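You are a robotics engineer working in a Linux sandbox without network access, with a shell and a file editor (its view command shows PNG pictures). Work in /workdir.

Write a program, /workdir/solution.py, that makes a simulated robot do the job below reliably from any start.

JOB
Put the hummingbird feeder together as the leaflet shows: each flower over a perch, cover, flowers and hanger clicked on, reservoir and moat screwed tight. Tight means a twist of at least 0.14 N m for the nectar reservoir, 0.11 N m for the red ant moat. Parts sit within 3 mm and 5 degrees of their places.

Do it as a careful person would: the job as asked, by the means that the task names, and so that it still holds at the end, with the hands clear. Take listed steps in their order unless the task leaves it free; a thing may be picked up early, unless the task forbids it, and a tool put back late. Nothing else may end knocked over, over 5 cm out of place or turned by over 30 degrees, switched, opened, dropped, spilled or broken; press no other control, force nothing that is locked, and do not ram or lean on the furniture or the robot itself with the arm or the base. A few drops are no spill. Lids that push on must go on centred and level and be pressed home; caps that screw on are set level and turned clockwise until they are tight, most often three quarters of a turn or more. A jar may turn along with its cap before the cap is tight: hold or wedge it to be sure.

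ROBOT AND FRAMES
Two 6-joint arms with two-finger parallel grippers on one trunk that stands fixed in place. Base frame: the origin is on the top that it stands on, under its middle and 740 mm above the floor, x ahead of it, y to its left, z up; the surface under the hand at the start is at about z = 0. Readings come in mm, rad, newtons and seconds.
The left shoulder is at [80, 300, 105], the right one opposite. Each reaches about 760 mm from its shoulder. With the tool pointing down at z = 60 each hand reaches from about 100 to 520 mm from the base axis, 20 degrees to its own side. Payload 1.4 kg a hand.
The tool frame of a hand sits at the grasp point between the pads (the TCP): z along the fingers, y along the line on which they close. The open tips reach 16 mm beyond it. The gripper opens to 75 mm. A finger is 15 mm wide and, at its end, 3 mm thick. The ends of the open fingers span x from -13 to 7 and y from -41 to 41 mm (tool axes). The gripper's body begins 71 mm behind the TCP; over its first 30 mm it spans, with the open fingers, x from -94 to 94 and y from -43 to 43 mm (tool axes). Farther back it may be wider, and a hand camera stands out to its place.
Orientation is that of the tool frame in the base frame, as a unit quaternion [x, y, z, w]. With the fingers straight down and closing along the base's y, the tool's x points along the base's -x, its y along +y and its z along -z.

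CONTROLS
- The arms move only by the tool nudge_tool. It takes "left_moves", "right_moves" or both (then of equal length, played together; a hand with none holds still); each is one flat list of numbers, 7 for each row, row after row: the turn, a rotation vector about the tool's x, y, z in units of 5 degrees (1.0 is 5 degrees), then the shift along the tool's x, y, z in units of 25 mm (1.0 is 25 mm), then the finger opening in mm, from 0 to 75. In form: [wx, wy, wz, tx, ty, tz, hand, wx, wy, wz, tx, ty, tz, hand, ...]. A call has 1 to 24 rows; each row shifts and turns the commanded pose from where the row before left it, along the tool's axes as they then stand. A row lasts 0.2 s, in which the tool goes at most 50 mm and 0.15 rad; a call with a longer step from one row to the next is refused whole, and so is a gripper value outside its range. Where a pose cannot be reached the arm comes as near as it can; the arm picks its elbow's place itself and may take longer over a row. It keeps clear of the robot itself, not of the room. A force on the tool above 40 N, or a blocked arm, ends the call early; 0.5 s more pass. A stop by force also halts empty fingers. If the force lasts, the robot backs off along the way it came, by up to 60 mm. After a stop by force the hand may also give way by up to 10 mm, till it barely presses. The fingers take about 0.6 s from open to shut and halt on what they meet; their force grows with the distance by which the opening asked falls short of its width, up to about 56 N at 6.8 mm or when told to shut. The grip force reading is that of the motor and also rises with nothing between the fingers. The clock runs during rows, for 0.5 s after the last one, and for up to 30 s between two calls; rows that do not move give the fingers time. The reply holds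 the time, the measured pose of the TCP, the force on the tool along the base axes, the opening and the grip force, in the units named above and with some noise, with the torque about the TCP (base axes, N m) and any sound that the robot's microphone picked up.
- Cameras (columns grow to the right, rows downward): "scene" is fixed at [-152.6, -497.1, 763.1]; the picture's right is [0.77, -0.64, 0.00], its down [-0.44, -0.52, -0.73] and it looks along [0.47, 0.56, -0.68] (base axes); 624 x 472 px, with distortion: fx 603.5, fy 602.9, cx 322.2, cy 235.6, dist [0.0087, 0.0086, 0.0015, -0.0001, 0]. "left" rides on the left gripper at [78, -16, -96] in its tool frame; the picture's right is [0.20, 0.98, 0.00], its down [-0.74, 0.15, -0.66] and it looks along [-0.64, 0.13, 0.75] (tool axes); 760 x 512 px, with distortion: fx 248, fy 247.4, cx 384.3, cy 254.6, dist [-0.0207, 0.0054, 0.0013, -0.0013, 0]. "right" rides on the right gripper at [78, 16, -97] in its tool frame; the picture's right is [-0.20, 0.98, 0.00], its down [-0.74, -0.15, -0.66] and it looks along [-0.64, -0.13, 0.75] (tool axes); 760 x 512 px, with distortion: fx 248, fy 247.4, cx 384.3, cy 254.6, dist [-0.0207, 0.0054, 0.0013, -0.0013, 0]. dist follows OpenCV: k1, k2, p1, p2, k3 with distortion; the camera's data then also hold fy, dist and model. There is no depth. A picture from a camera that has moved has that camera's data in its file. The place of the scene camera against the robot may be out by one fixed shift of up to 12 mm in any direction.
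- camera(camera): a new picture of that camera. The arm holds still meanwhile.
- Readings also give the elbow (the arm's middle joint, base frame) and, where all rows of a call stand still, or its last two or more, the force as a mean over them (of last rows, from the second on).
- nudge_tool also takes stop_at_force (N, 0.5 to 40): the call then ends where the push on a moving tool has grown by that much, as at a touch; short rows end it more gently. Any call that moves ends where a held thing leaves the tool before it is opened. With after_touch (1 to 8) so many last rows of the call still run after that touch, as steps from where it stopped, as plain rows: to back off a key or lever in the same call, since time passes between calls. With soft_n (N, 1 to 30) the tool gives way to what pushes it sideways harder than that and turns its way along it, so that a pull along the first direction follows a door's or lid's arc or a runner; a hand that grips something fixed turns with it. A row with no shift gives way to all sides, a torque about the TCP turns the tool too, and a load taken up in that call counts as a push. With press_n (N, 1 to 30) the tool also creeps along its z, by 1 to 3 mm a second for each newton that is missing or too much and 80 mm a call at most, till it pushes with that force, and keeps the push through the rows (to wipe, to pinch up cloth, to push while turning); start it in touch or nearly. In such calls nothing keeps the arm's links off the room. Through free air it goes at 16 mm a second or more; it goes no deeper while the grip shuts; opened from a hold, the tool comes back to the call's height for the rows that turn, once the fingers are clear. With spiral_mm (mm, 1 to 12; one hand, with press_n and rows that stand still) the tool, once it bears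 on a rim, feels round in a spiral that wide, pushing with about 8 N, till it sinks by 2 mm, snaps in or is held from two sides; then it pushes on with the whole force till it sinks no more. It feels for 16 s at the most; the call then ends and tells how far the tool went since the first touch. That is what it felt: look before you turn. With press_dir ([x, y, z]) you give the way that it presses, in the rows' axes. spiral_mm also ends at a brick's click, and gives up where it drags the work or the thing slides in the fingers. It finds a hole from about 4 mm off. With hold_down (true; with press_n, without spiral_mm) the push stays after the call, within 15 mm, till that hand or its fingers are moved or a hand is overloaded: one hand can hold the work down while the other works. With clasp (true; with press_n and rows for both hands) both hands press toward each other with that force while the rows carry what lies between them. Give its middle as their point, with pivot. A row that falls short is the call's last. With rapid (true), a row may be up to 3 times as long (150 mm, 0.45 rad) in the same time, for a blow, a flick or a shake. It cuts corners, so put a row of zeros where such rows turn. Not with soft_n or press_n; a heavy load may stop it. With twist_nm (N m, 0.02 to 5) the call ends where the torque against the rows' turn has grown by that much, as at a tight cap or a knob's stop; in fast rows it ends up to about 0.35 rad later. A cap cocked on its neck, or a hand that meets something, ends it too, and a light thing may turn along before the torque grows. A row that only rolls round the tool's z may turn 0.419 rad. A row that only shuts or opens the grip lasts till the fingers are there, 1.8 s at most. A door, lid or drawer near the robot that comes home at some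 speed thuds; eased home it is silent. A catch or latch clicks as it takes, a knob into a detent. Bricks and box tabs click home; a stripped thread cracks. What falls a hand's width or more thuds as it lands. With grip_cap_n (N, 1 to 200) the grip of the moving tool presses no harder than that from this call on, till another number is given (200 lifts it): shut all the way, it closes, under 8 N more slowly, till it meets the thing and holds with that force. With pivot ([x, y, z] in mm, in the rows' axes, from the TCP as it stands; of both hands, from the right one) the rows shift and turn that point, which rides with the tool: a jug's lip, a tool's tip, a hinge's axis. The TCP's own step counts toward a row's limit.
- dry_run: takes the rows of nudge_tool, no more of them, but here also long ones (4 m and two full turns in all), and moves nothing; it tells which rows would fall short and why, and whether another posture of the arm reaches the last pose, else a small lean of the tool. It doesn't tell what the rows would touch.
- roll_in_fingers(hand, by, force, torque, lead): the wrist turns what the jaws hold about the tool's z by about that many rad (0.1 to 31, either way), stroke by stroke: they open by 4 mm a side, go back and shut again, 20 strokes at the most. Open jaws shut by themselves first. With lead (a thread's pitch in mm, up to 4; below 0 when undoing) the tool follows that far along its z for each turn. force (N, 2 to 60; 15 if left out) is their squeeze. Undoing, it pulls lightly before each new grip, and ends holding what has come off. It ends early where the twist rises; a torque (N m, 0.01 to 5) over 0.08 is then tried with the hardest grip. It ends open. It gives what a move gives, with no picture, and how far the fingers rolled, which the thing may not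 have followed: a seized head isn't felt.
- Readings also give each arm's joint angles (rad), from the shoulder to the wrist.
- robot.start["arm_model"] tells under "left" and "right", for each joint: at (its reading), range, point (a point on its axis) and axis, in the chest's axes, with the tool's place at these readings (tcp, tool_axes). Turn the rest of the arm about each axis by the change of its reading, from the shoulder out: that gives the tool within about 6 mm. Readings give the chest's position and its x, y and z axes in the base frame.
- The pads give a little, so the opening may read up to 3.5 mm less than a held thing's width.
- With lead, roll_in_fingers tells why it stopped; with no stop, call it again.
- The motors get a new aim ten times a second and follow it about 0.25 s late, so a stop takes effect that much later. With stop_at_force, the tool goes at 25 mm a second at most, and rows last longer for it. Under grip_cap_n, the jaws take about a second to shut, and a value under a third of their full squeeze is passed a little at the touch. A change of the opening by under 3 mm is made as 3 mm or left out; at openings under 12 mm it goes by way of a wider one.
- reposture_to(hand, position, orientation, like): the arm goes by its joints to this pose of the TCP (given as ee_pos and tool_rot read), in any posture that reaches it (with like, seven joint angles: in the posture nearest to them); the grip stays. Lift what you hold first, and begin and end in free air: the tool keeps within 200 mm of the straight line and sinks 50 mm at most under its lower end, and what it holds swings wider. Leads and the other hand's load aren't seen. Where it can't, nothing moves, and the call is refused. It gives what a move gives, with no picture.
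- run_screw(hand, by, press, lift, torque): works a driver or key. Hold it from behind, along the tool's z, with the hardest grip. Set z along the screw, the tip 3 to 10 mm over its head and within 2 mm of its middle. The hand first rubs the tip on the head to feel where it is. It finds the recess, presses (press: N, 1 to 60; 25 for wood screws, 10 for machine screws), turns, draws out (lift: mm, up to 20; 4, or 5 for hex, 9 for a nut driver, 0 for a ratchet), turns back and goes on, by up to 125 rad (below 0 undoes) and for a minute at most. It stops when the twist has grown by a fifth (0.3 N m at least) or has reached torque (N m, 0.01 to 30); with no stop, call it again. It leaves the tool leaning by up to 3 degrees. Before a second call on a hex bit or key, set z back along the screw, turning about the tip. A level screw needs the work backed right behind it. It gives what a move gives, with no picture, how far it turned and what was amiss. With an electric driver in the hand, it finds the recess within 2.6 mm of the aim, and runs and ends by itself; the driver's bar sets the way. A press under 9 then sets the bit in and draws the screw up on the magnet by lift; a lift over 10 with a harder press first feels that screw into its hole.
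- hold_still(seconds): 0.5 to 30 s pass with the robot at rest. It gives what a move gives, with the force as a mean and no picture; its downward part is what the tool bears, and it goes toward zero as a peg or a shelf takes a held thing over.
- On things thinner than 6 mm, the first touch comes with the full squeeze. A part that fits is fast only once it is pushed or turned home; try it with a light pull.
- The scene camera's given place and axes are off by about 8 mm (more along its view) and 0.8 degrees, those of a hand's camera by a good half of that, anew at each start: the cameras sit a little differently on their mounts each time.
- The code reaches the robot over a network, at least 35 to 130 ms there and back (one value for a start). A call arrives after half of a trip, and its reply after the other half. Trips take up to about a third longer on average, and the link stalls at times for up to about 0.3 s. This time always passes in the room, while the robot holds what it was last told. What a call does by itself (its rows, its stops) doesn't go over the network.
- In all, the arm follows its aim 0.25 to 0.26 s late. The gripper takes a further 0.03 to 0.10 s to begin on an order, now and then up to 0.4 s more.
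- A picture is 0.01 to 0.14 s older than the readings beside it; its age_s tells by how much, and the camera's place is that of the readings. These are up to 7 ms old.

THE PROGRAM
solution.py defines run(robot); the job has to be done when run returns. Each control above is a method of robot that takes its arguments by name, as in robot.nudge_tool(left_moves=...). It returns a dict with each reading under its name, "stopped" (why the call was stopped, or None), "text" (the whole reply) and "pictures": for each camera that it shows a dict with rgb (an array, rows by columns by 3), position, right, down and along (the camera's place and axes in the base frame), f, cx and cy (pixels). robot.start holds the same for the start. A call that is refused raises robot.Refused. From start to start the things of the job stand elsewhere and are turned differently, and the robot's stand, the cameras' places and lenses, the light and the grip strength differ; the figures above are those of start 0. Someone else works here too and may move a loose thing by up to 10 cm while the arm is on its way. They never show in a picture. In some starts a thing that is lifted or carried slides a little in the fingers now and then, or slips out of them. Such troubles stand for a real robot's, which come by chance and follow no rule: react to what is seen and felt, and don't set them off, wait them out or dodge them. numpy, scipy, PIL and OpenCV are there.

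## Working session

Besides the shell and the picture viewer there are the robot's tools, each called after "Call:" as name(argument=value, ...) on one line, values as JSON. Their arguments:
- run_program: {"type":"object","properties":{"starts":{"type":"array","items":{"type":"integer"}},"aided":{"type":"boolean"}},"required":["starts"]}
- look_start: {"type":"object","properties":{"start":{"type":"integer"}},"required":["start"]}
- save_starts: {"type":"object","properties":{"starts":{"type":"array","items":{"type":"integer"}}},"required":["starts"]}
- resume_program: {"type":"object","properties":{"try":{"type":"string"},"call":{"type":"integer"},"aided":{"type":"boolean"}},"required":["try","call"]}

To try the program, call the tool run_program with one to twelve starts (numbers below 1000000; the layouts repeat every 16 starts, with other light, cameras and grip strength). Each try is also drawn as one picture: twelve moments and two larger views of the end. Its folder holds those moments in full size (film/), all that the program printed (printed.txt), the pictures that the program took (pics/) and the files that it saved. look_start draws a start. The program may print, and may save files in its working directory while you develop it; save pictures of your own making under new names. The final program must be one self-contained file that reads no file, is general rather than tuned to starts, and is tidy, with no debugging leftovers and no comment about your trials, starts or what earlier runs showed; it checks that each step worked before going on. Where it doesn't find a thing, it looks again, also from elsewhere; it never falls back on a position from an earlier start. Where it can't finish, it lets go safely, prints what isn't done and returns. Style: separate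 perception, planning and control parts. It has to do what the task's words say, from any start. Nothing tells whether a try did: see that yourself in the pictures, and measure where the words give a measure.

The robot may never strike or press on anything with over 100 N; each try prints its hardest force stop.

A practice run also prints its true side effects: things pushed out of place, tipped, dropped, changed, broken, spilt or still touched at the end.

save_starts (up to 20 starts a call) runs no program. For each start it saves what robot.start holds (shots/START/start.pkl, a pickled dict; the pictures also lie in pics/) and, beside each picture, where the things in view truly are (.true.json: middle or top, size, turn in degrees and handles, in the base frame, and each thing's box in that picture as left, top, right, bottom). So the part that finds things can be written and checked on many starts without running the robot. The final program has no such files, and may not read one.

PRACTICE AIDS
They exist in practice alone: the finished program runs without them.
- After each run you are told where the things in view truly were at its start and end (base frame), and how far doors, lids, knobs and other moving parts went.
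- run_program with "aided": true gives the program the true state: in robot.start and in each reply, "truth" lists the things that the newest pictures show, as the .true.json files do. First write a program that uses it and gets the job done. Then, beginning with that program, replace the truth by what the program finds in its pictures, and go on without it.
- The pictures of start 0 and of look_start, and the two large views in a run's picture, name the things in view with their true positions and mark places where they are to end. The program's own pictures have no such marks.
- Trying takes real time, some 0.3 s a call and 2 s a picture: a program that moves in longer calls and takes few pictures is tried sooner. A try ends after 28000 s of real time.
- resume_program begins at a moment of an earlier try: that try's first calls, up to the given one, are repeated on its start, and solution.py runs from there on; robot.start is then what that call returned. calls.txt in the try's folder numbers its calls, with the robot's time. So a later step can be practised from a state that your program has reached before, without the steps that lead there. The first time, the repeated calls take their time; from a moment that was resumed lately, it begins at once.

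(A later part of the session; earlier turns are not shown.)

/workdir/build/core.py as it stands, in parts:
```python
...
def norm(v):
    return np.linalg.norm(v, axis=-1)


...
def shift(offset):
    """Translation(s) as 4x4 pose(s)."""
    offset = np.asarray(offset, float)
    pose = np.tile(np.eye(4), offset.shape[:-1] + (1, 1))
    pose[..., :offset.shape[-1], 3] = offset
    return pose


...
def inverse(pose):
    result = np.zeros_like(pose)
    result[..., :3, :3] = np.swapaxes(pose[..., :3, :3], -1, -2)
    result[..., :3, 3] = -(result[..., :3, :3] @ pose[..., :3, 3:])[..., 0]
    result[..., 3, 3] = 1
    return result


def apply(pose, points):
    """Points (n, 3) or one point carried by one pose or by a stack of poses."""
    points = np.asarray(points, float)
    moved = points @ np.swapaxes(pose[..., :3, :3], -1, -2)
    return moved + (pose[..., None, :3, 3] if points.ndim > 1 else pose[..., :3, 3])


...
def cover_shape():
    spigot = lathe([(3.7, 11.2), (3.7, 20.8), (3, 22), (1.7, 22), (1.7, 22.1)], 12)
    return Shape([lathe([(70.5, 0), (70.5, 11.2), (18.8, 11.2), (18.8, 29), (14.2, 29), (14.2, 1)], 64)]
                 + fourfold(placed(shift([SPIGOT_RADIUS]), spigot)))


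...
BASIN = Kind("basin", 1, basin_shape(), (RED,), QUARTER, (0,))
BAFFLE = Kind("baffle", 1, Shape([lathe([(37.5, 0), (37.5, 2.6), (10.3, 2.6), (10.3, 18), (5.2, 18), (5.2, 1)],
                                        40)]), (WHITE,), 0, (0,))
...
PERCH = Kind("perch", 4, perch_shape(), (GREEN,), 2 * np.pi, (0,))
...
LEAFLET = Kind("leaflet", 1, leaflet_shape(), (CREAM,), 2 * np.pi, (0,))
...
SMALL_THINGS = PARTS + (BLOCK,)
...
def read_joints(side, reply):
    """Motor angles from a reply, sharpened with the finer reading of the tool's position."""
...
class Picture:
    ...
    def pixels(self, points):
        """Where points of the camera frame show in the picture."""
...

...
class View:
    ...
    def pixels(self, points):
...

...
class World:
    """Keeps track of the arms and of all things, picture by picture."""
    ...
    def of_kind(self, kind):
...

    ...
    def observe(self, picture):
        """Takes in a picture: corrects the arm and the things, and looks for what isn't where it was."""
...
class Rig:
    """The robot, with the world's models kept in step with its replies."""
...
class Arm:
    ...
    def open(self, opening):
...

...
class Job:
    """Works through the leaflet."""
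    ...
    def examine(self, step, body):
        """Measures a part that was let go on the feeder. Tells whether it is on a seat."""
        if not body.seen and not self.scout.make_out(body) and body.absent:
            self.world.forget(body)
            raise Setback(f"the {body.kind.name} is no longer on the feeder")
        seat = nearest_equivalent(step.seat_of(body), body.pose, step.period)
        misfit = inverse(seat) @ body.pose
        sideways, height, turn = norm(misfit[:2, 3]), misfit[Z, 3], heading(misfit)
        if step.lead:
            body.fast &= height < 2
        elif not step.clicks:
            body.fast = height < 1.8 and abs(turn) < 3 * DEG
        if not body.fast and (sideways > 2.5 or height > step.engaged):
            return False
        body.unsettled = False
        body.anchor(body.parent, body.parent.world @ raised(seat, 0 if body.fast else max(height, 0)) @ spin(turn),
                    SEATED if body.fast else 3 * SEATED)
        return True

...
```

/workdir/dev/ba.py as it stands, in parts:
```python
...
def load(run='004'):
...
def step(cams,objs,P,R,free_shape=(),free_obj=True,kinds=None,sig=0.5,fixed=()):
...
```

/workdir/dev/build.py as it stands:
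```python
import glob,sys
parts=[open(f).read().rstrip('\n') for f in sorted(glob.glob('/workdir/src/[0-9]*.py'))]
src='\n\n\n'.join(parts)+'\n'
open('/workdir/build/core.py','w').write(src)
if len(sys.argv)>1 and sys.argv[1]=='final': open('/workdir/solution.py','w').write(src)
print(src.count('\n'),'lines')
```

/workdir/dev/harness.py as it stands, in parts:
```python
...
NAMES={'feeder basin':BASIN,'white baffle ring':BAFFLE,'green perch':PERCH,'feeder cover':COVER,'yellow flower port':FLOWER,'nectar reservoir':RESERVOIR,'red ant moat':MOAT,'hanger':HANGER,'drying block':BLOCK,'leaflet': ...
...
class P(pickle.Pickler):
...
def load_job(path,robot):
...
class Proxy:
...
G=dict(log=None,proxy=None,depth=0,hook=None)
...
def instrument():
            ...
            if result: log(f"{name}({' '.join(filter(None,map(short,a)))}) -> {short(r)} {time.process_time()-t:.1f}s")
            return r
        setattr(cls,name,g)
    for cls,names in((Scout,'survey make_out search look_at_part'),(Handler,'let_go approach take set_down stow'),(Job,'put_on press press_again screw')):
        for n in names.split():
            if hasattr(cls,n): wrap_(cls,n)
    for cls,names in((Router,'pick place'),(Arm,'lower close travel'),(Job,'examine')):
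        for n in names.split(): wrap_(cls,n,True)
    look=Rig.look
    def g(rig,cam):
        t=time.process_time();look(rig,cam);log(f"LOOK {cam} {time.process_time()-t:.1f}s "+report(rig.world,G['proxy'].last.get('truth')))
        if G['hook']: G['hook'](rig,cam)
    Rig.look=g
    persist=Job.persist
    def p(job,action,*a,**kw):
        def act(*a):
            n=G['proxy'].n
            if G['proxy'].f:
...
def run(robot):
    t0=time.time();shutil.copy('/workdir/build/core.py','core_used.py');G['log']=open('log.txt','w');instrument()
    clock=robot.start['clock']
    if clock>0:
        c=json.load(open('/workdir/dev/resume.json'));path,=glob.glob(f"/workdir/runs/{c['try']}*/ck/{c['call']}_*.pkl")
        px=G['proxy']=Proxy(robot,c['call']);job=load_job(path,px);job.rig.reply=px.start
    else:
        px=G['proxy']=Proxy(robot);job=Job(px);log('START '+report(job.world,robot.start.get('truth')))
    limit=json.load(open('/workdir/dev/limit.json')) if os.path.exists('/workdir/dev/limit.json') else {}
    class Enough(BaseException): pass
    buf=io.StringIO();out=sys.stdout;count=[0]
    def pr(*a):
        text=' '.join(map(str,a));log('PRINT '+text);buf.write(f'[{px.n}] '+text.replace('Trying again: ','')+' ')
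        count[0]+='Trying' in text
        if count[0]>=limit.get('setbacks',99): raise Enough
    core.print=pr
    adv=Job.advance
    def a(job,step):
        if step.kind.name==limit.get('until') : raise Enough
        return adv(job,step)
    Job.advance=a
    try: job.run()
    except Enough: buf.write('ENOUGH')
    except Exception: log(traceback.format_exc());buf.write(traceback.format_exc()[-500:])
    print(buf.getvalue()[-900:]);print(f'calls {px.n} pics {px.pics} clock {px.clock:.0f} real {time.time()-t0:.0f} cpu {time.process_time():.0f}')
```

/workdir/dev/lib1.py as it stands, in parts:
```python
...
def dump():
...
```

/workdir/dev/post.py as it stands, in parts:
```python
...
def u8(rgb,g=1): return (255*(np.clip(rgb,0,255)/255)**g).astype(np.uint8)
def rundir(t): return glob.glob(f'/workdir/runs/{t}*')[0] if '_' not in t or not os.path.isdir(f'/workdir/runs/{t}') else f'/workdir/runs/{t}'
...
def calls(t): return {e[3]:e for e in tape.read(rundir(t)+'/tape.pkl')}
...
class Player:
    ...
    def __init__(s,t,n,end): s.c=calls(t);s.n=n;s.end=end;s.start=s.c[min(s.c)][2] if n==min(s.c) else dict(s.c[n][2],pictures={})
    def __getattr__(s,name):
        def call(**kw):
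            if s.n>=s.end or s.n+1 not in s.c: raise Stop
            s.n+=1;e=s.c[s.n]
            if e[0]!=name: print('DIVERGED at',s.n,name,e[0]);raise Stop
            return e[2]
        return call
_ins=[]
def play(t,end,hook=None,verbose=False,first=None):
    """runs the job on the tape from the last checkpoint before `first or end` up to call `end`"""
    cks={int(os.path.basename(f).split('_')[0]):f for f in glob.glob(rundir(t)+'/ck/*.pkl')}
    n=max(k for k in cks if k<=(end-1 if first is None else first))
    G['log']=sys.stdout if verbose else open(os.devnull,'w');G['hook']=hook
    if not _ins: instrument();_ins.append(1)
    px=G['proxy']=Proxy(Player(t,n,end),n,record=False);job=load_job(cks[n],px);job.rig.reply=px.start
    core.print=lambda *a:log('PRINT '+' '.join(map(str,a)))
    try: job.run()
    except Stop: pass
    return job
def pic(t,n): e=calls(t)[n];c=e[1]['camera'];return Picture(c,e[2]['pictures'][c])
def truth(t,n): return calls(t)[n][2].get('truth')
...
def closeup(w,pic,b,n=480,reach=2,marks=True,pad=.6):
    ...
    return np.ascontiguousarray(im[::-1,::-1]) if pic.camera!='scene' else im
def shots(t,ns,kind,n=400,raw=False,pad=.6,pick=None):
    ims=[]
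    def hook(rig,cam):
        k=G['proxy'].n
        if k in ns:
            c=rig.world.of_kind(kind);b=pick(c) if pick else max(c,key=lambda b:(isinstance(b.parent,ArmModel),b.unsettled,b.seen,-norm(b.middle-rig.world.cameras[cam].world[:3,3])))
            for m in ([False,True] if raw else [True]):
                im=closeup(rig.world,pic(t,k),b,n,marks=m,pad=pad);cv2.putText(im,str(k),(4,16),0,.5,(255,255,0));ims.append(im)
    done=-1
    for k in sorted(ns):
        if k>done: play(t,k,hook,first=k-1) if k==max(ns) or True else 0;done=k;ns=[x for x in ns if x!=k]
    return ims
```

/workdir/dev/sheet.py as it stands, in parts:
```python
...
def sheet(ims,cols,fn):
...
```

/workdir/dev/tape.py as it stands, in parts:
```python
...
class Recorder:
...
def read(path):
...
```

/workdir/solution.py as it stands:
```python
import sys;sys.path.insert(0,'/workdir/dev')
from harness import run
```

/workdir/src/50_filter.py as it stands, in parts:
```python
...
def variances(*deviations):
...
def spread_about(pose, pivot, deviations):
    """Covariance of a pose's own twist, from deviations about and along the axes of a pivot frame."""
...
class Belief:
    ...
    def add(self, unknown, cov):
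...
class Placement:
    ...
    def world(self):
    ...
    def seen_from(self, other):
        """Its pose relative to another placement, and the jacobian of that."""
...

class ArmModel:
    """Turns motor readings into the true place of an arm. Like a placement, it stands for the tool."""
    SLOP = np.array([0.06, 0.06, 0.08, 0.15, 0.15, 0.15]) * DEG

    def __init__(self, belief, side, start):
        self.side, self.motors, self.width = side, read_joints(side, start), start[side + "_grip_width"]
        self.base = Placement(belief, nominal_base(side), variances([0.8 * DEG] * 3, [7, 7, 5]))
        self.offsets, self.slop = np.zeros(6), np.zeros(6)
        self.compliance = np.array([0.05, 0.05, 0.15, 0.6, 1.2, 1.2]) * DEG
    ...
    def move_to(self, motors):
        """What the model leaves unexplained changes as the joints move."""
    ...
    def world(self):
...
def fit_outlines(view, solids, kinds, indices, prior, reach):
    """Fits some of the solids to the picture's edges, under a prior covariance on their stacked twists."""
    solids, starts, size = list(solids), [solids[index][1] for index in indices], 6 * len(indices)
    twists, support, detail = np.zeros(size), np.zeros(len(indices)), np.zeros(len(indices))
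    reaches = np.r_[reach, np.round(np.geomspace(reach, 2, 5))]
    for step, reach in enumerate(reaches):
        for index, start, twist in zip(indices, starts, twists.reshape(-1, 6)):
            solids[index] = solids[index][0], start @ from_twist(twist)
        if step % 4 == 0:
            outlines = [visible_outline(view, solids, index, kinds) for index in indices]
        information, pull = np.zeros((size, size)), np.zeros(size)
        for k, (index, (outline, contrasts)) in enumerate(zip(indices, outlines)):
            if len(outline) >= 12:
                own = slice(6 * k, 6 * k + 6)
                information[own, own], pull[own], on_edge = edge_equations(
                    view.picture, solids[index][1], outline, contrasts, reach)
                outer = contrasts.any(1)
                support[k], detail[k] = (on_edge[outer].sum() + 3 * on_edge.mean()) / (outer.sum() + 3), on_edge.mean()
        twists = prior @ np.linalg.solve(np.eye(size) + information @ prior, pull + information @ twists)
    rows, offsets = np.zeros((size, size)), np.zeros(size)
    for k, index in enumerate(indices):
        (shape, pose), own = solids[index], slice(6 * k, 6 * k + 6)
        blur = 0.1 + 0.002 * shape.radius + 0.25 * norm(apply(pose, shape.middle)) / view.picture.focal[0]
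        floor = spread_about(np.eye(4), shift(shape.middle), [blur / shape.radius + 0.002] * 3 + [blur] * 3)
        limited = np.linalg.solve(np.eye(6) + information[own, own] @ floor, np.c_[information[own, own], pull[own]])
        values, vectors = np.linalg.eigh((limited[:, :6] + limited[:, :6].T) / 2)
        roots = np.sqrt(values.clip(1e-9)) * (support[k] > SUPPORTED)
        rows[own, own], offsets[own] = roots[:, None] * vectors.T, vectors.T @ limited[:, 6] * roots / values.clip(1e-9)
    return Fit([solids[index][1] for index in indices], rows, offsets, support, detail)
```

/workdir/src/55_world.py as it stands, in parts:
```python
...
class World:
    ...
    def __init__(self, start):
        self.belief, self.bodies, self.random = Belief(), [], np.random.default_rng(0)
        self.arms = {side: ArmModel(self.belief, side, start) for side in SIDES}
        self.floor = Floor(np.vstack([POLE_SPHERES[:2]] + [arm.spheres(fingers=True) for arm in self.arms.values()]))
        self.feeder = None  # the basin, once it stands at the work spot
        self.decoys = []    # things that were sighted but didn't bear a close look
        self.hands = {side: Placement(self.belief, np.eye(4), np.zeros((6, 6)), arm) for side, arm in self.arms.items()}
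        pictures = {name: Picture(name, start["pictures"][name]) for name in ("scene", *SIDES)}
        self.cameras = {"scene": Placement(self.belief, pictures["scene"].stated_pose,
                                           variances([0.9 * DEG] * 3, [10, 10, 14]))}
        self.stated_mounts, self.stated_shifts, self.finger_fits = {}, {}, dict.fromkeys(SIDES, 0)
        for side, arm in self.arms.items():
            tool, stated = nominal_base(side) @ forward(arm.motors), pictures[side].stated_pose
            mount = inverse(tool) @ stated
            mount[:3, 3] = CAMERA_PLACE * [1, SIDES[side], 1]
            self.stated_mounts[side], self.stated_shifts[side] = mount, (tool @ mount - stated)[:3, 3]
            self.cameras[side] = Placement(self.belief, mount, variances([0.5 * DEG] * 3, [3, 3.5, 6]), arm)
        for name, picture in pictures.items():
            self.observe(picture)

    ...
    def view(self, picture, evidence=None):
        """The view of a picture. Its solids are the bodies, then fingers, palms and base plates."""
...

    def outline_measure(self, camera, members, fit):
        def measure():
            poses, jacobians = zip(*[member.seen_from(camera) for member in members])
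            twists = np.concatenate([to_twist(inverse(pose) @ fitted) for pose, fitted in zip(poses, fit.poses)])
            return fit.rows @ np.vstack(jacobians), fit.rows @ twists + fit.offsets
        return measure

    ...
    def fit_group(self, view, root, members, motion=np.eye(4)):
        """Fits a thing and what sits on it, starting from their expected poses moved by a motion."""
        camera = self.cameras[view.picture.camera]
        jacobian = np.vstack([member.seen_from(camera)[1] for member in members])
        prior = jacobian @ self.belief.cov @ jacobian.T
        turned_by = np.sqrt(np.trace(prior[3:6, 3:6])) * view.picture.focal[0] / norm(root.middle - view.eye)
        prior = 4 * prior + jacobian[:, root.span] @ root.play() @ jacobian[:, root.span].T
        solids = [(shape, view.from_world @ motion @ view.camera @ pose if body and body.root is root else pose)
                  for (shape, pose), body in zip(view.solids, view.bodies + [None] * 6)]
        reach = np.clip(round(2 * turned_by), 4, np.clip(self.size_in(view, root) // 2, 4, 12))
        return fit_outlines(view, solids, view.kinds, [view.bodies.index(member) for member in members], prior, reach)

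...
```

View /tmp/s.png

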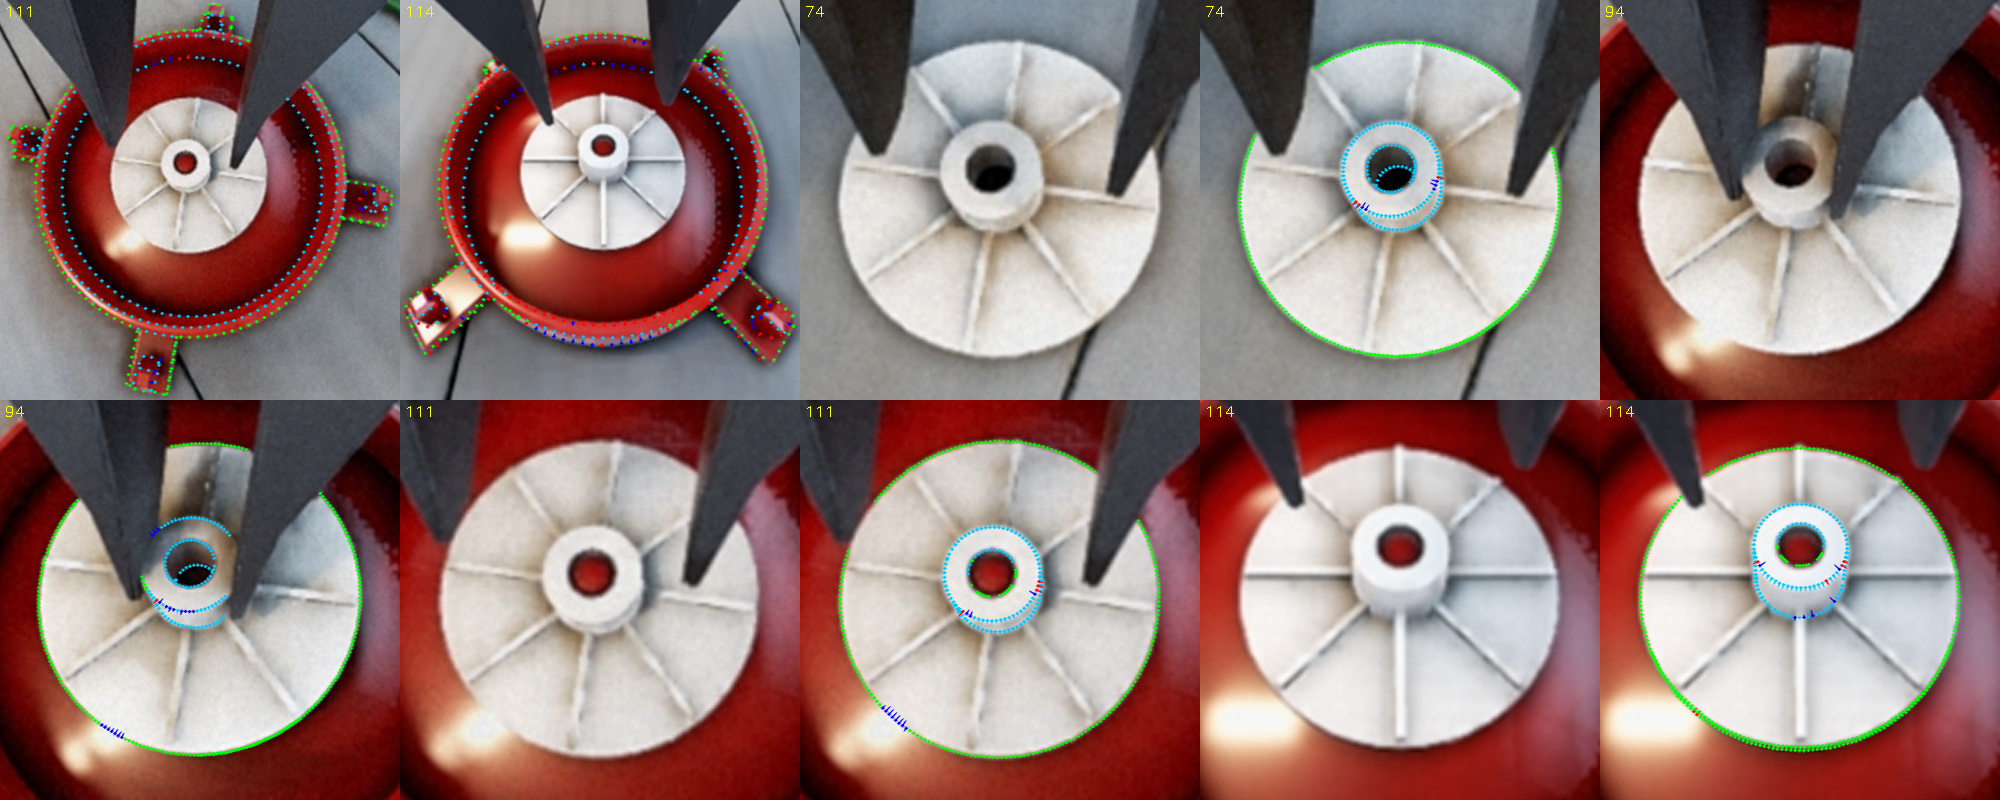

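```bash
cd /workdir; cat > /tmp/c.py <<'EOF'
import sys;sys.path.insert(0,'/workdir/dev')
from post import *
S={}
for s in range(16):
    for t in json.load(open(f'/workdir/shots/{s}/pics/000_scene.true.json'))['things']: S.setdefault(t['name'],set()).add(tuple(t['size']))
for k,v in S.items(): print(k,sorted(v)[:3],NAMES[k].shape.high-NAMES[k].shape.low)
print(truth('042_start0',111)[0])
EOF
python3 /tmp/c.py;  grep -v '^ *[0-9]* *[0-9]* *\. ' runs/042_start2/log.txt | sed -n 28,110p | grep -v 'travel\|approach\|close' | cut -c1-180
```

```text
feeder basin [(144.0, 144.0, 26.0)] [184.4 184.4  26. ]
white baffle ring [(70.0, 70.0, 18.0)] [75.2 75.2 18. ]
green perch [(43.0, 44.0, 19.0)] [42.4 42.8 19. ]
feeder cover [(141.0, 141.0, 29.0)] [141.1 141.1  29. ]
yellow flower port [(28.0, 28.0, 22.0)] [26.9 26.9 22.1]
nectar reservoir [(58.0, 58.0, 149.0)] [ 58.2  58.2 148.3]
red ant moat [(48.0, 48.0, 40.0)] [49.  49.  39.5]
hanger [(34.0, 28.0, 63.0)] [32.1 28.2 62.1]
drying block [(80.0, 80.0, 26.0)] [80. 80. 26.]
leaflet [(420.0, 193.0, 265.0)] [192.2 420.  265.2]
{'name': 'feeder basin', 'centre': [268.0, 9.0, 13.0], 'size': [144.0, 144.0, 26.0], 'yaw': -89.0, 'tilt': 0, 'foot_top_z': [0.0, 26.0]}
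  27    104  LOOK scene 6.7s per-?11 per-?
  27    104  search()
  27    104   make_out(perch@[  71. -441.    9.])
  27    104    look_at_part(perch@[  71. -441.    9.])
  29    117     LOOK right 1.0s res11 dry13 per11 flo14 flo13 moa14 han14 flo12 baf13
  29    117 == CK place_basin 
  29    117 pick() -> [right tilt0 at[ 301. -199.   23.] c14.0 b['cover', 'hanger'] gNone] 0.2s
  29    117 stow(cover@[391.  55.  15.])
  29    117  pick() -> [left tilt0 at[391.  55.  31.] c0.0 b[] gNone] 0.4s
  29    117  take(cover@[391.  55.  15.] [left tilt0 at[391.  55.  31.] c0.0 b[] gNone])
  32    128    LOOK left 0.4s per14 per16 cov16
  38    137   LOOK left 0.6s per16 covH[-15.2  2.8 -0.1]
  38    137  place() -> [left tilt0 at[330. 280.  32.] c0.0 b[] g7] 0.0s
  38    137  set_down(cover@[390.  54.  43.] [left tilt0 at[330. 280.  32.] c0.0 b[] g7])
  40    142   LOOK left 0.5s per13 dry13 covH[-18.7  5.  0.9] moa14 lea han14 bas14
  44    150   lower() -> 0.25 0.0s
  45    151   let_go(58)
  48    155    LOOK left 0.5s per13 dry13 per17 cov19 moa15 lea han15 bas15
  48    155 pick() -> [right tilt0 at[ 301. -198.   23.] c7.0 b['hanger'] gNone] 0.1s
  48    155 stow(hanger@[316. -70.   8.])
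  48    155  pick() -> [left tilt3 at[315. -52.  22.] c0.2 b[] gNone] 0.2s
  48    155  take(hanger@[316. -70.   8.] [left tilt3 at[315. -52.  22.] c0.2 b[] gNone])
  50    160    LOOK left 0.7s flo13 dry13 per11 flo14 moa15 lea han15 flo13 baf14 bas14
  59    172   LOOK left 0.7s flo14 dry14 per11 flo15 moa15 lea hanH[-12.7  5.8  0.2] flo13 baf14
  59    172  place() -> [left tilt4 at[110.  18.  22.] c0.1 b[] g0] 0.0s
  59    172  set_down(hanger@[315. -69.  53.] [left tilt4 at[110.  18.  22.] c0.1 b[] g0])
  61    176   LOOK left 0.4s per14 dry14 flo15 per16 moa15 lea hanH[-14.8  5.7  1.3] baf14 bas15
  65    184   lower() -> 0.40 0.0s
  66    185   let_go(34)
  69    189    LOOK left 0.6s flo14 per14 dry14 flo15 per16 moa15 lea han15 baf14 bas15
  69    189 pick() -> [right tilt0 at[ 300. -198.   23.] c0.0 b[] gNone] 0.1s
  69    189 take(basin@[ 300. -198.   13.] [right tilt0 at[ 300. -198.   23.] c0.0 b[] gNone])
  72    201   LOOK right 0.6s dry14 flo14 moa16 lea flo14 baf15 bas15
  78    209  LOOK right 0.7s res13 flo14 moa16 lea flo14 baf14 basH[-13.5  6.  -0.7]
  78    209 place() -> [right tilt0 at[290.  25.  23.] c0.0 b[] g0] 0.0s
  78    209 set_down(basin@[ 302. -199.   50.] [right tilt0 at[290.  25.  23.] c0.0 b[] g0])
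  80    213  LOOK right 0.9s flo14 per12 flo15 flo14 moa15 lea han15 flo14 baf15 basH[-14.7  5.9 -0.4]
  83    219  lower() -> -1.08 0.0s
  84    221  let_go(32)
  87    225   LOOK right 0.6s flo14 per12 flo15 flo14 moa15 lea han15 flo14 baf15 bas16
  87    225 == CK a baffle
  87    225 pick() -> [right tilt20 at[ 146. -183.   22.] c0.7 b[] gNone] 0.2s
  87    225 take(baffle@[ 143. -182.    9.] [right tilt20 at[ 146. -183.   22.] c0.7 b[] gNone])
  89    230   LOOK right 0.3s res13 flo14 flo15 han15 flo14 baf14 basF[-14.4  5.5 -0. ]
  93    236  LOOK right 0.3s res13 flo14 flo15 han15 flo14 bafH[ 1.1 -1.  1. ] basF[-14.4  5.6 -0. ]
  93    236 place() -> [right tilt21 at[290.  23.  25.] c0.7 b[] g0] 0.0s
  93    236 put_on(baffle baffle@[ 144. -181.   42.] [right tilt21 at[290.  23.  25.] c0.7 b[] g0])
  95    240  LOOK right 0.4s flo14 per12 flo15 per15 lea han15 flo13 bafH[-0.7 0.8 2.2] basF[-14.3  5.8 -0. ]
 102    248  LOOK right 0.6s flo14 flo15 han15 flo13 bafH[1.1 0.3 2.9] basF[-14.3  5.8 -0. ]
 109    258  lower() -> 16.18 0.0s
 111    260  LOOK right 0.7s flo14 flo15 per15 lea han15 flo13 bafH[ 0.9 -0.1 2.2] basF[-14.2  5.7 -0.1]
 111    260  look_at_part(baffle@[291.  26.  37.])
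 113    266   LOOK left 0.6s flo15 per17 moa15 lea bafH[0.2 0.5 2.7] basF[-14.2  5.7 -0.1]
 120    274  LOOK right 0.6s flo14 flo15 lea han15 flo13 bafH[0.3 0.1 2.2] basF[-14.1  5.7 -0.1]
 121    274  LOOK left 0.6s flo15 per17 moa15 lea bafH[0.3 0.2 2.1] basF[-14.2  5.7 -0.1]
 130    290  lower() -> 0.88 0.0s
 130    290  press(baffle baffle@[289.  26.  14.])
 132    293  let_go(40)
 135    297   LOOK right 0.7s flo14 per15 lea han15 bafF~[0.7 0.2 2.9] basF[-14.2  5.7 -0.1] per12
 135    297 == CK a baffle
 135    297 examine(baffle baffle@[290.  25.  16.]) -> True 0.0s
 135    297 press_again(baffle baffle@[290.  25.  16.])
```

```bash
cd /workdir; python3 - <<'EOF'
import re
def sub(f,a,b,n=1):
    s=open(f).read();assert s.count(a)>=1,(f,a);open(f,'w').write(s.replace(a,b) if n==0 else s.replace(a,b,n))
sub('src/50_filter.py','''class ArmModel:''','''class Size:
    """By how much the things of a kind look larger than their model, and so nearer than they are."""

    def __init__(self, belief, kind):
        self.excess = 0.0
        belief.add(self, variances(0.002 + 0.15 / kind.shape.radius))

    def correct(self, step):
        self.excess += step[0]


class ArmModel:''')
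sub('src/50_filter.py','''        blur = 0.1 + 0.002 * shape.radius + 0.25 * norm(apply(pose, shape.middle)) / view.picture.focal[0]
        floor = spread_about(np.eye(4), shift(shape.middle), [blur / shape.radius + 0.002] * 3 + [blur] * 3)
''','''        sight = apply(pose, shape.middle) @ pose[:3, :3]
        blur = 0.1 + 0.002 * shape.radius + 0.25 * norm(sight) / view.picture.focal[0]
        floor = spread_about(np.eye(4), shift(shape.middle), [blur / shape.radius + 0.002] * 3 + [blur] * 3)
        floor[3:, 3:] += np.outer(sight, sight) * (0.6 * blur / shape.radius) ** 2
''')
sub('src/55_world.py','''        self.feeder = None  # the basin''','''        self.sizes = {kind: Size(self.belief, kind) for kind in (LEAFLET, *SMALL_THINGS)}
        self.feeder = None  # the basin''')
sub('src/55_world.py','''    def outline_measure(self, camera, members, fit):
        def measure():
            poses, jacobians = zip(*[member.seen_from(camera) for member in members])
''','''    def apparent(self, thing, camera):
        """The pose in a camera's frame at which a thing's model looks as the thing does, and its jacobian."""
        pose, jacobian = thing.seen_from(camera)
        if isinstance(thing, Body):
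            size, sight = self.sizes[thing.kind], apply(pose, thing.kind.shape.middle)
            jacobian[3:, size.span.start] = -sight @ pose[:3, :3]
            pose = shift(-size.excess * sight) @ pose
        return pose, jacobian

    def outline_measure(self, camera, members, fit):
        def measure():
            poses, jacobians = zip(*[self.apparent(member, camera) for member in members])
''')
sub('src/55_world.py','jacobian = np.vstack([member.seen_from(camera)[1] for member in members])','jacobian = np.vstack([self.apparent(member, camera)[1] for member in members])')
sub('dev/post.py','''            if s.n>=s.end or s.n+1 not in s.c: raise Stop
            s.n+=1;e=s.c[s.n]
            if e[0]!=name: print('DIVERGED at',s.n,name,e[0]);raise Stop
            return e[2]
''','''            if s.n>=s.end or s.n+1 not in s.c: raise Stop
            if name=='camera':
                while s.c[s.n+1][0]!='camera':
                    s.n+=1;s.last=s.c[s.n][2]
                    for side,m in s.job.world.arms.items(): m.move_to(read_joints(side,s.last));m.width=s.last[side+'_grip_width']
                    if s.n>=s.end or s.n+1 not in s.c: raise Stop
                if s.c[s.n+1][1]!=kw: print('DIVERGED at',s.n);raise Stop
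            elif s.c[s.n+1][0]!=name or (s.shut(kw)!=s.shut(s.c[s.n+1][1]) and 0):
                G['proxy'].n=s.n-1;return dict(s.last,heard=None)
            if name!='camera':
                k=s.n+1
                while k in s.c and s.c[k][0]==name and s.shut(kw)!=s.shut(s.c[k][1]): k+=1
                if k not in s.c or s.c[k][0]!=name: G['proxy'].n=s.n-1;return dict(s.last,heard=None)
                s.n=k-1
            s.n+=1;G['proxy'].n=s.n-1;e=s.c[s.n]
            if name!='camera': s.last=e[2]
            return e[2]
''')
sub('dev/post.py','''    def __getattr__(s,name):''','''    def shut(s,kw): return [(k,kw[k][-1]==0) for k in kw if k.endswith('moves')]
    def __getattr__(s,name):''')
sub('dev/post.py','''px=G['proxy']=Proxy(Player(t,n,end),n,record=False);job=load_job(cks[n],px);job.rig.reply=px.start''','''pl=Player(t,n,end);px=G['proxy']=Proxy(pl,n,record=False);pl.last=calls(t)[max(k for k in calls(t) if k<=n and calls(t)[k][0]!='camera')][2]
    job=pl.job=load_job(cks[n],px) if n else Job(px);job.rig.reply=pl.last''')
EOF
python3 dev/build.py
cat > /tmp/c.py <<'EOF'
import sys;sys.path.insert(0,'/workdir/dev')
from post import *
for t,e in(('042_start0',111),('042_start2',135)):
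    w=play(t,e,first=0).world
    print(G['proxy'].n,{k.name[:3]:f'{100*s.excess:.1f}±{100*np.sqrt(w.belief.cov[s.span,s.span][0,0]):.1f}' for k,s in w.sizes.items()})
EOF
time python3 /tmp/c.py
```

```text
2783 lines
54 {'lea': '-0.1±0.2', 'bas': '-0.1±0.2', 'baf': '0.3±0.4', 'cov': '0.6±0.3', 'per': '-0.2±0.3', 'flo': '0.2±0.4', 'res': '-0.4±0.3', 'moa': '-0.1±0.4', 'han': '0.1±0.4', 'dry': '-0.5±0.3'}
39 {'lea': '-0.1±0.2', 'bas': '-0.2±0.2', 'baf': '0.6±0.4', 'cov': '0.6±0.2', 'per': '-0.4±0.3', 'flo': '-0.5±0.5', 'res': '-0.2±0.3', 'moa': '-0.1±0.4', 'han': '-0.4±0.5', 'dry': '-0.1±0.3'}
real	1m38.347s
user	1m37.629s
sys	0m1.359s
```

```bash
cd /workdir; python3 - <<'EOF'
def sub(f,a,b,n=1):
    s=open(f).read();assert s.count(a)>=1,(f,a);open(f,'w').write(s.replace(a,b) if n==0 else s.replace(a,b,n))
sub('dev/harness.py','''    look=Rig.look
''','''    look=Rig.look;observe=World.observe
    def ob(w,picture):
        px=G['proxy']
        if px and px.f and px.n:
            os.makedirs('ws',exist_ok=True)
            with open(f'ws/{px.n}.pkl','wb') as f: P(f).dump(w)
        observe(w,picture)
    World.observe=ob
''')
s=open('dev/post.py').read()
s=s[:s.index('def shots(')]+'''def before(t,n): return load_job(f'{rundir(t)}/ws/{n}.pkl',None)
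def after(t,n): w=before(t,n);w.observe(pic(t,n));return w
def focus(w,kind,cam): return max(w.of_kind(kind),key=lambda b:(isinstance(b.parent,ArmModel),b.unsettled,b.seen,-norm(b.middle-w.cameras[cam].world[:3,3])))
def shots(t,ns,kind,n=400,raw=False,pad=.6,state=after):
    ims=[]
    for k in ns:
        w=state(t,k);p=pic(t,k);b=focus(w,kind,p.camera)
        for m in ([False,True] if raw else [True]):
            im=closeup(w,p,b,n,marks=m,pad=pad);cv2.putText(im,str(k),(4,16),0,.5,(255,255,0));ims.append(im)
    return ims
'''
open('dev/post.py','w').write(s)
EOF
cat > /tmp/c.py <<'EOF'
import sys;sys.path.insert(0,'/workdir/dev')
from post import *
ims=[]
for t,n in(('042_start2',113),('042_start2',121),('042_start0',29)):
    p=pic(t,n);c=[x for x in truth(t,n) if 'baffle' in x['name']][0];print(c)
    u=p.pixels(apply(inverse(p.stated_pose),c['centre']));k=4.5;N=660
    ims.append(u8(cv2.warpAffine(p.rgb,np.array([[-k,0,N/2+k*u[0]],[0,-k,N/2+k*u[1]]]),(N,N),flags=cv2.INTER_CUBIC)))
sheet(ims,3,'/tmp/s.png')
EOF
python3 /tmp/c.py
```

```text
{'name': 'white baffle ring', 'centre': [305.0, 20.0, 35.0], 'size': [70.0, 70.0, 18.0], 'yaw': -123.0, 'tilt': 1, 'foot_top_z': [26.0, 45.0]}
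{'name': 'white baffle ring', 'centre': [304.0, 19.0, 30.0], 'size': [70.0, 70.0, 18.0], 'yaw': -123.0, 'tilt': 1, 'foot_top_z': [21.0, 40.0]}
{'name': 'white baffle ring', 'centre': [422.0, 457.0, 9.0], 'size': [70.0, 70.0, 18.0], 'yaw': -120.0, 'tilt': 0, 'foot_top_z': [0.0, 18.0]}
```

View /tmp/s.png

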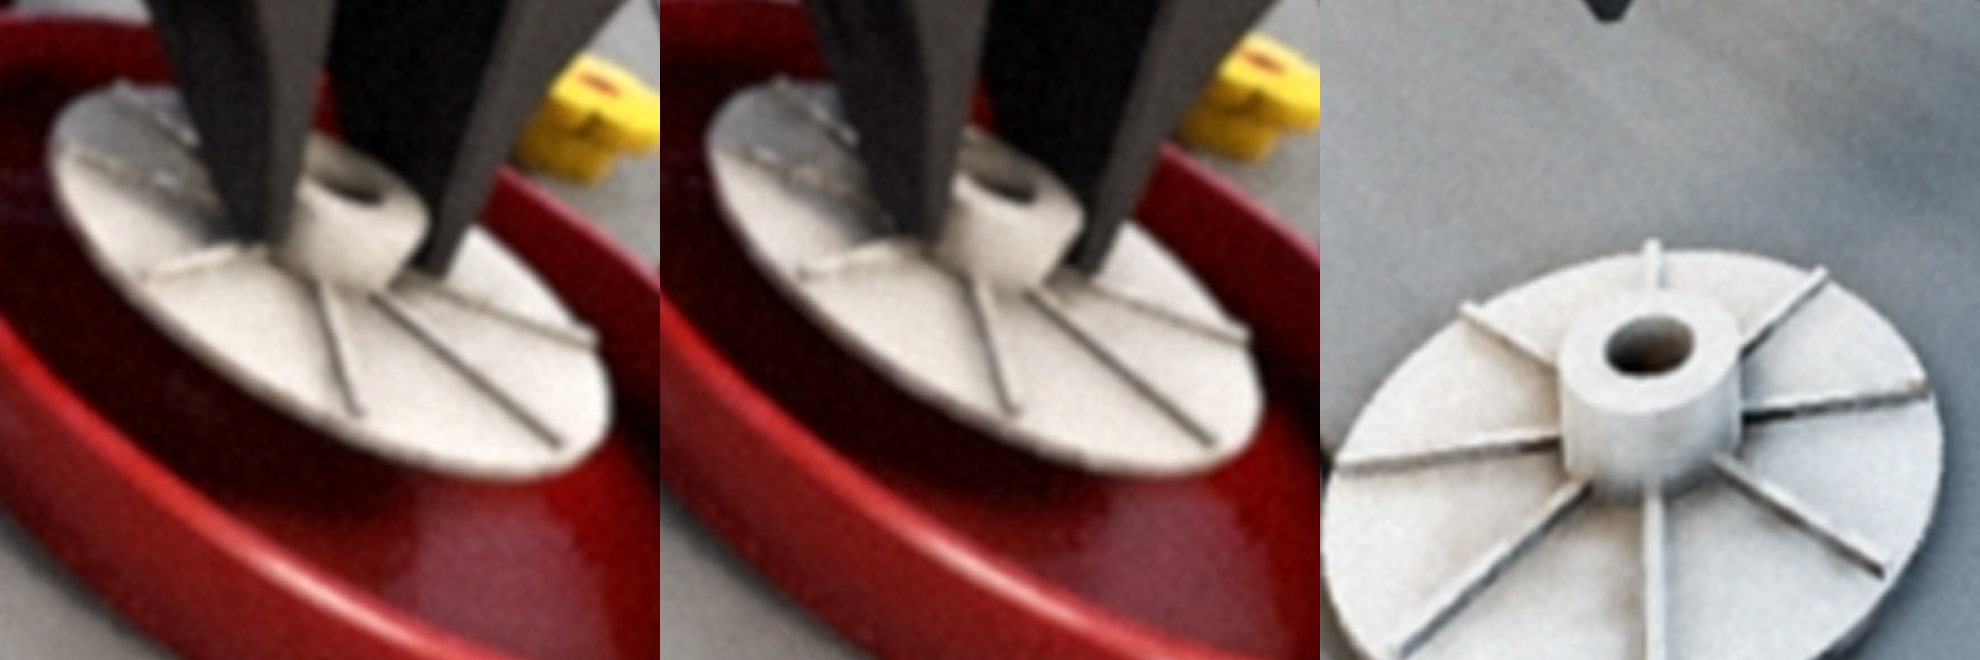

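```bash
cd /workdir; cat > dev/ed.py <<'EOF'
def sub(f,a,b,n=1):
    f='/workdir/'+f if '/' in f else __import__('glob').glob(f'/workdir/src/{f}*')[0]
    s=open(f).read();assert s.count(a)>=1,(f,a);assert n!=1 or s.count(a)==1,('ambiguous',f,a);open(f,'w').write(s.replace(a,b))
def block(f,a,b,new):
    """replaces from the text a up to (not including) the text b"""
    f='/workdir/'+f if '/' in f else __import__('glob').glob(f'/workdir/src/{f}*')[0]
    s=open(f).read();i=s.index(a);j=s.index(b,i+1) if b else len(s);open(f,'w').write(s[:i]+new+s[j:])
EOF
cd dev; python3 - <<'EOF'
from ed import *
sub('20','[(37.5, 0), (37.5, 2.6), (10.3, 2.6), (10.3, 18), (5.2, 18), (5.2, 1)]','[(38.1, 0), (38.1, 2.6), (10.4, 2.6), (10.4, 18), (5.3, 18), (5.3, 1)]')
sub('20','[(70.5, 0), (70.5, 11.2),','[(71, 0), (71, 11.2),')
sub('dev/harness.py',"        if step.kind.name==limit.get('until') : raise Enough\n","        rounds[step]+=1\n        if step.kind.name==limit.get('until') or rounds[step]>2*step.kind.count+6+(step.kind is PERCH)*5: raise Enough\n")
sub('dev/harness.py',"adv=Job.advance","adv=Job.advance;rounds=collections.Counter()")
sub('80',"body.fast = height < 1.8 and","body.fast = height < 2.4 and")
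EOF
cd ..; python3 dev/build.py; rm -rf runs/042*/ck
```

```text
2783 lines
```

Call:
run_program(starts=[0,2], aided=true)

```text
start 0: the program ran to its end; ended at 1967 s after 1032 calls; force stops 0; side effects: none; picture: runs/043_start0/film.png
truly, at the start (base frame, mm): feeder basin middle [250.0, 21.0, 13.0], turned -64.0 degrees; white baffle ring middle [422.0, 457.0, 9.0], turned -120.0 degrees; green perch middle [169.0, 316.0, 10.0], turned 160.0 degrees; green perch middle [328.0, 389.0, 10.0], turned 97.0 degrees; green perch middle [349.0, -336.0, 10.0], turned 141.0 degrees; green perch middle [431.0, 35.0, 10.0], turned -166.0 degrees; feeder cover middle [364.0, 266.0, 15.0], turned -87.0 degrees; yellow flower port middle [219.0, 187.0, 11.0], turned -86.0 degrees; yellow flower port middle [216.0, -201.0, 11.0], turned -122.0 degrees; yellow flower port middle [419.0, 105.0, 11.0], turned -137.0 degrees; yellow flower port middle [360.0, -244.0, 11.0], turned -26.0 degrees; nectar reservoir middle [155.0, -69.0, 29.0], turned -58.0 degrees; red ant moat middle [445.0, -286.0, 20.0], turned -120.0 degrees; hanger middle [447.0, -42.0, 8.0], turned 2.0 degrees; drying block middle [410.0, -150.0, 13.0], turned -90.0 degrees; leaflet middle [614.0, 20.0, 133.0], turned -90.0 degrees
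truly, at the end (base frame, mm): feeder basin middle [237.0, 14.0, 13.0], turned 21.0 degrees; green perch middle [277.0, 103.0, 14.0], turned 66.0 degrees; green perch middle [198.0, -76.0, 14.0], turned -114.0 degrees; green perch middle [327.0, -26.0, 14.0], turned -24.0 degrees; green perch middle [148.0, 53.0, 14.0], turned 156.0 degrees; feeder cover middle [237.0, 14.0, 34.0], turned -69.0 degrees; yellow flower port middle [217.0, -31.0, 42.0], turned -60.0 degrees; yellow flower port middle [282.0, -6.0, 41.0], turned 175.0 degrees; yellow flower port middle [257.0, 58.0, 41.0], turned 44.0 degrees; yellow flower port middle [192.0, 33.0, 41.0], turned 54.0 degrees; nectar reservoir middle [237.0, 14.0, 107.0], turned 164.0 degrees; red ant moat middle [237.0, 14.0, 189.0], turned -86.0 degrees; hanger middle [237.0, 14.0, 229.0], turned -158.0 degrees; drying block middle [410.0, -150.0, 13.0], turned -90.0 degrees
[1030] The feeder is put together. 
calls 1032 pics 162 clock 1967 real 1446 cpu 193

start 2: the program ran to its end; ended at 1618 s after 826 calls; force stops 0; side effects: hb hook is still touched; picture: runs/043_start2/film.png
truly, at the start (base frame, mm): feeder basin middle [314.0, -204.0, 13.0], turned -180.0 degrees; white baffle ring middle [157.0, -186.0, 9.0], turned -79.0 degrees; green perch middle [139.0, 99.0, 10.0], turned -38.0 degrees; green perch middle [451.0, 212.0, 10.0], turned 80.0 degrees; green perch middle [81.0, -445.0, 10.0], turned 22.0 degrees; green perch middle [541.0, -446.0, 10.0], turned -80.0 degrees; feeder cover middle [406.0, 51.0, 15.0], turned -97.0 degrees; yellow flower port middle [159.0, -83.0, 11.0], turned -35.0 degrees; yellow flower port middle [274.0, -363.0, 11.0], turned 137.0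 degrees; yellow flower port middle [253.0, -100.0, 11.0], turned -9.0 degrees; yellow flower port middle [176.0, -308.0, 11.0], turned -62.0 degrees; nectar reservoir middle [327.0, -576.0, 29.0], turned -34.0 degrees; red ant moat middle [449.0, -163.0, 20.0], turned 38.0 degrees; hanger middle [329.0, -76.0, 8.0], turned 2.0 degrees; drying block middle [410.0, -350.0, 13.0], turned -90.0 degrees; leaflet middle [614.0, -180.0, 133.0], turned -90.0 degrees
truly, at the end (base frame, mm): feeder basin middle [305.0, 34.0, 13.0], turned 96.0 degrees; green perch middle [381.0, -27.0, 14.0], turned -39.0 degrees; green perch middle [244.0, -43.0, 14.0], turned -128.0 degrees; green perch middle [365.0, 110.0, 14.0], turned 51.0 degrees; feeder cover middle [305.0, 34.0, 34.0], turned 6.0 degrees; yellow flower port middle [343.0, 3.0, 41.0], turned 93.0 degrees; yellow flower port middle [274.0, -4.0, 41.0], turned 99.0 degrees; yellow flower port middle [335.0, 72.0, 41.0], turned 72.0 degrees; nectar reservoir middle [305.0, 34.0, 107.0], turned 91.0 degrees; red ant moat middle [305.0, 34.0, 189.0], turned 78.0 degrees; hanger middle [97.0, -105.0, 47.0], turned -1.0 degrees; drying block middle [410.0, -350.0, 13.0], turned -90.0 degrees; leaflet middle [614.0, -180.0, 133.0], turned -90.0 degrees
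[826] no way to move the hanger. [826] no way to move the hanger. [826] no way to move the hanger. [826] no way to move the hanger. ENOUGH
calls 826 pics 132 clock 1618 real 1213 cpu 161
```

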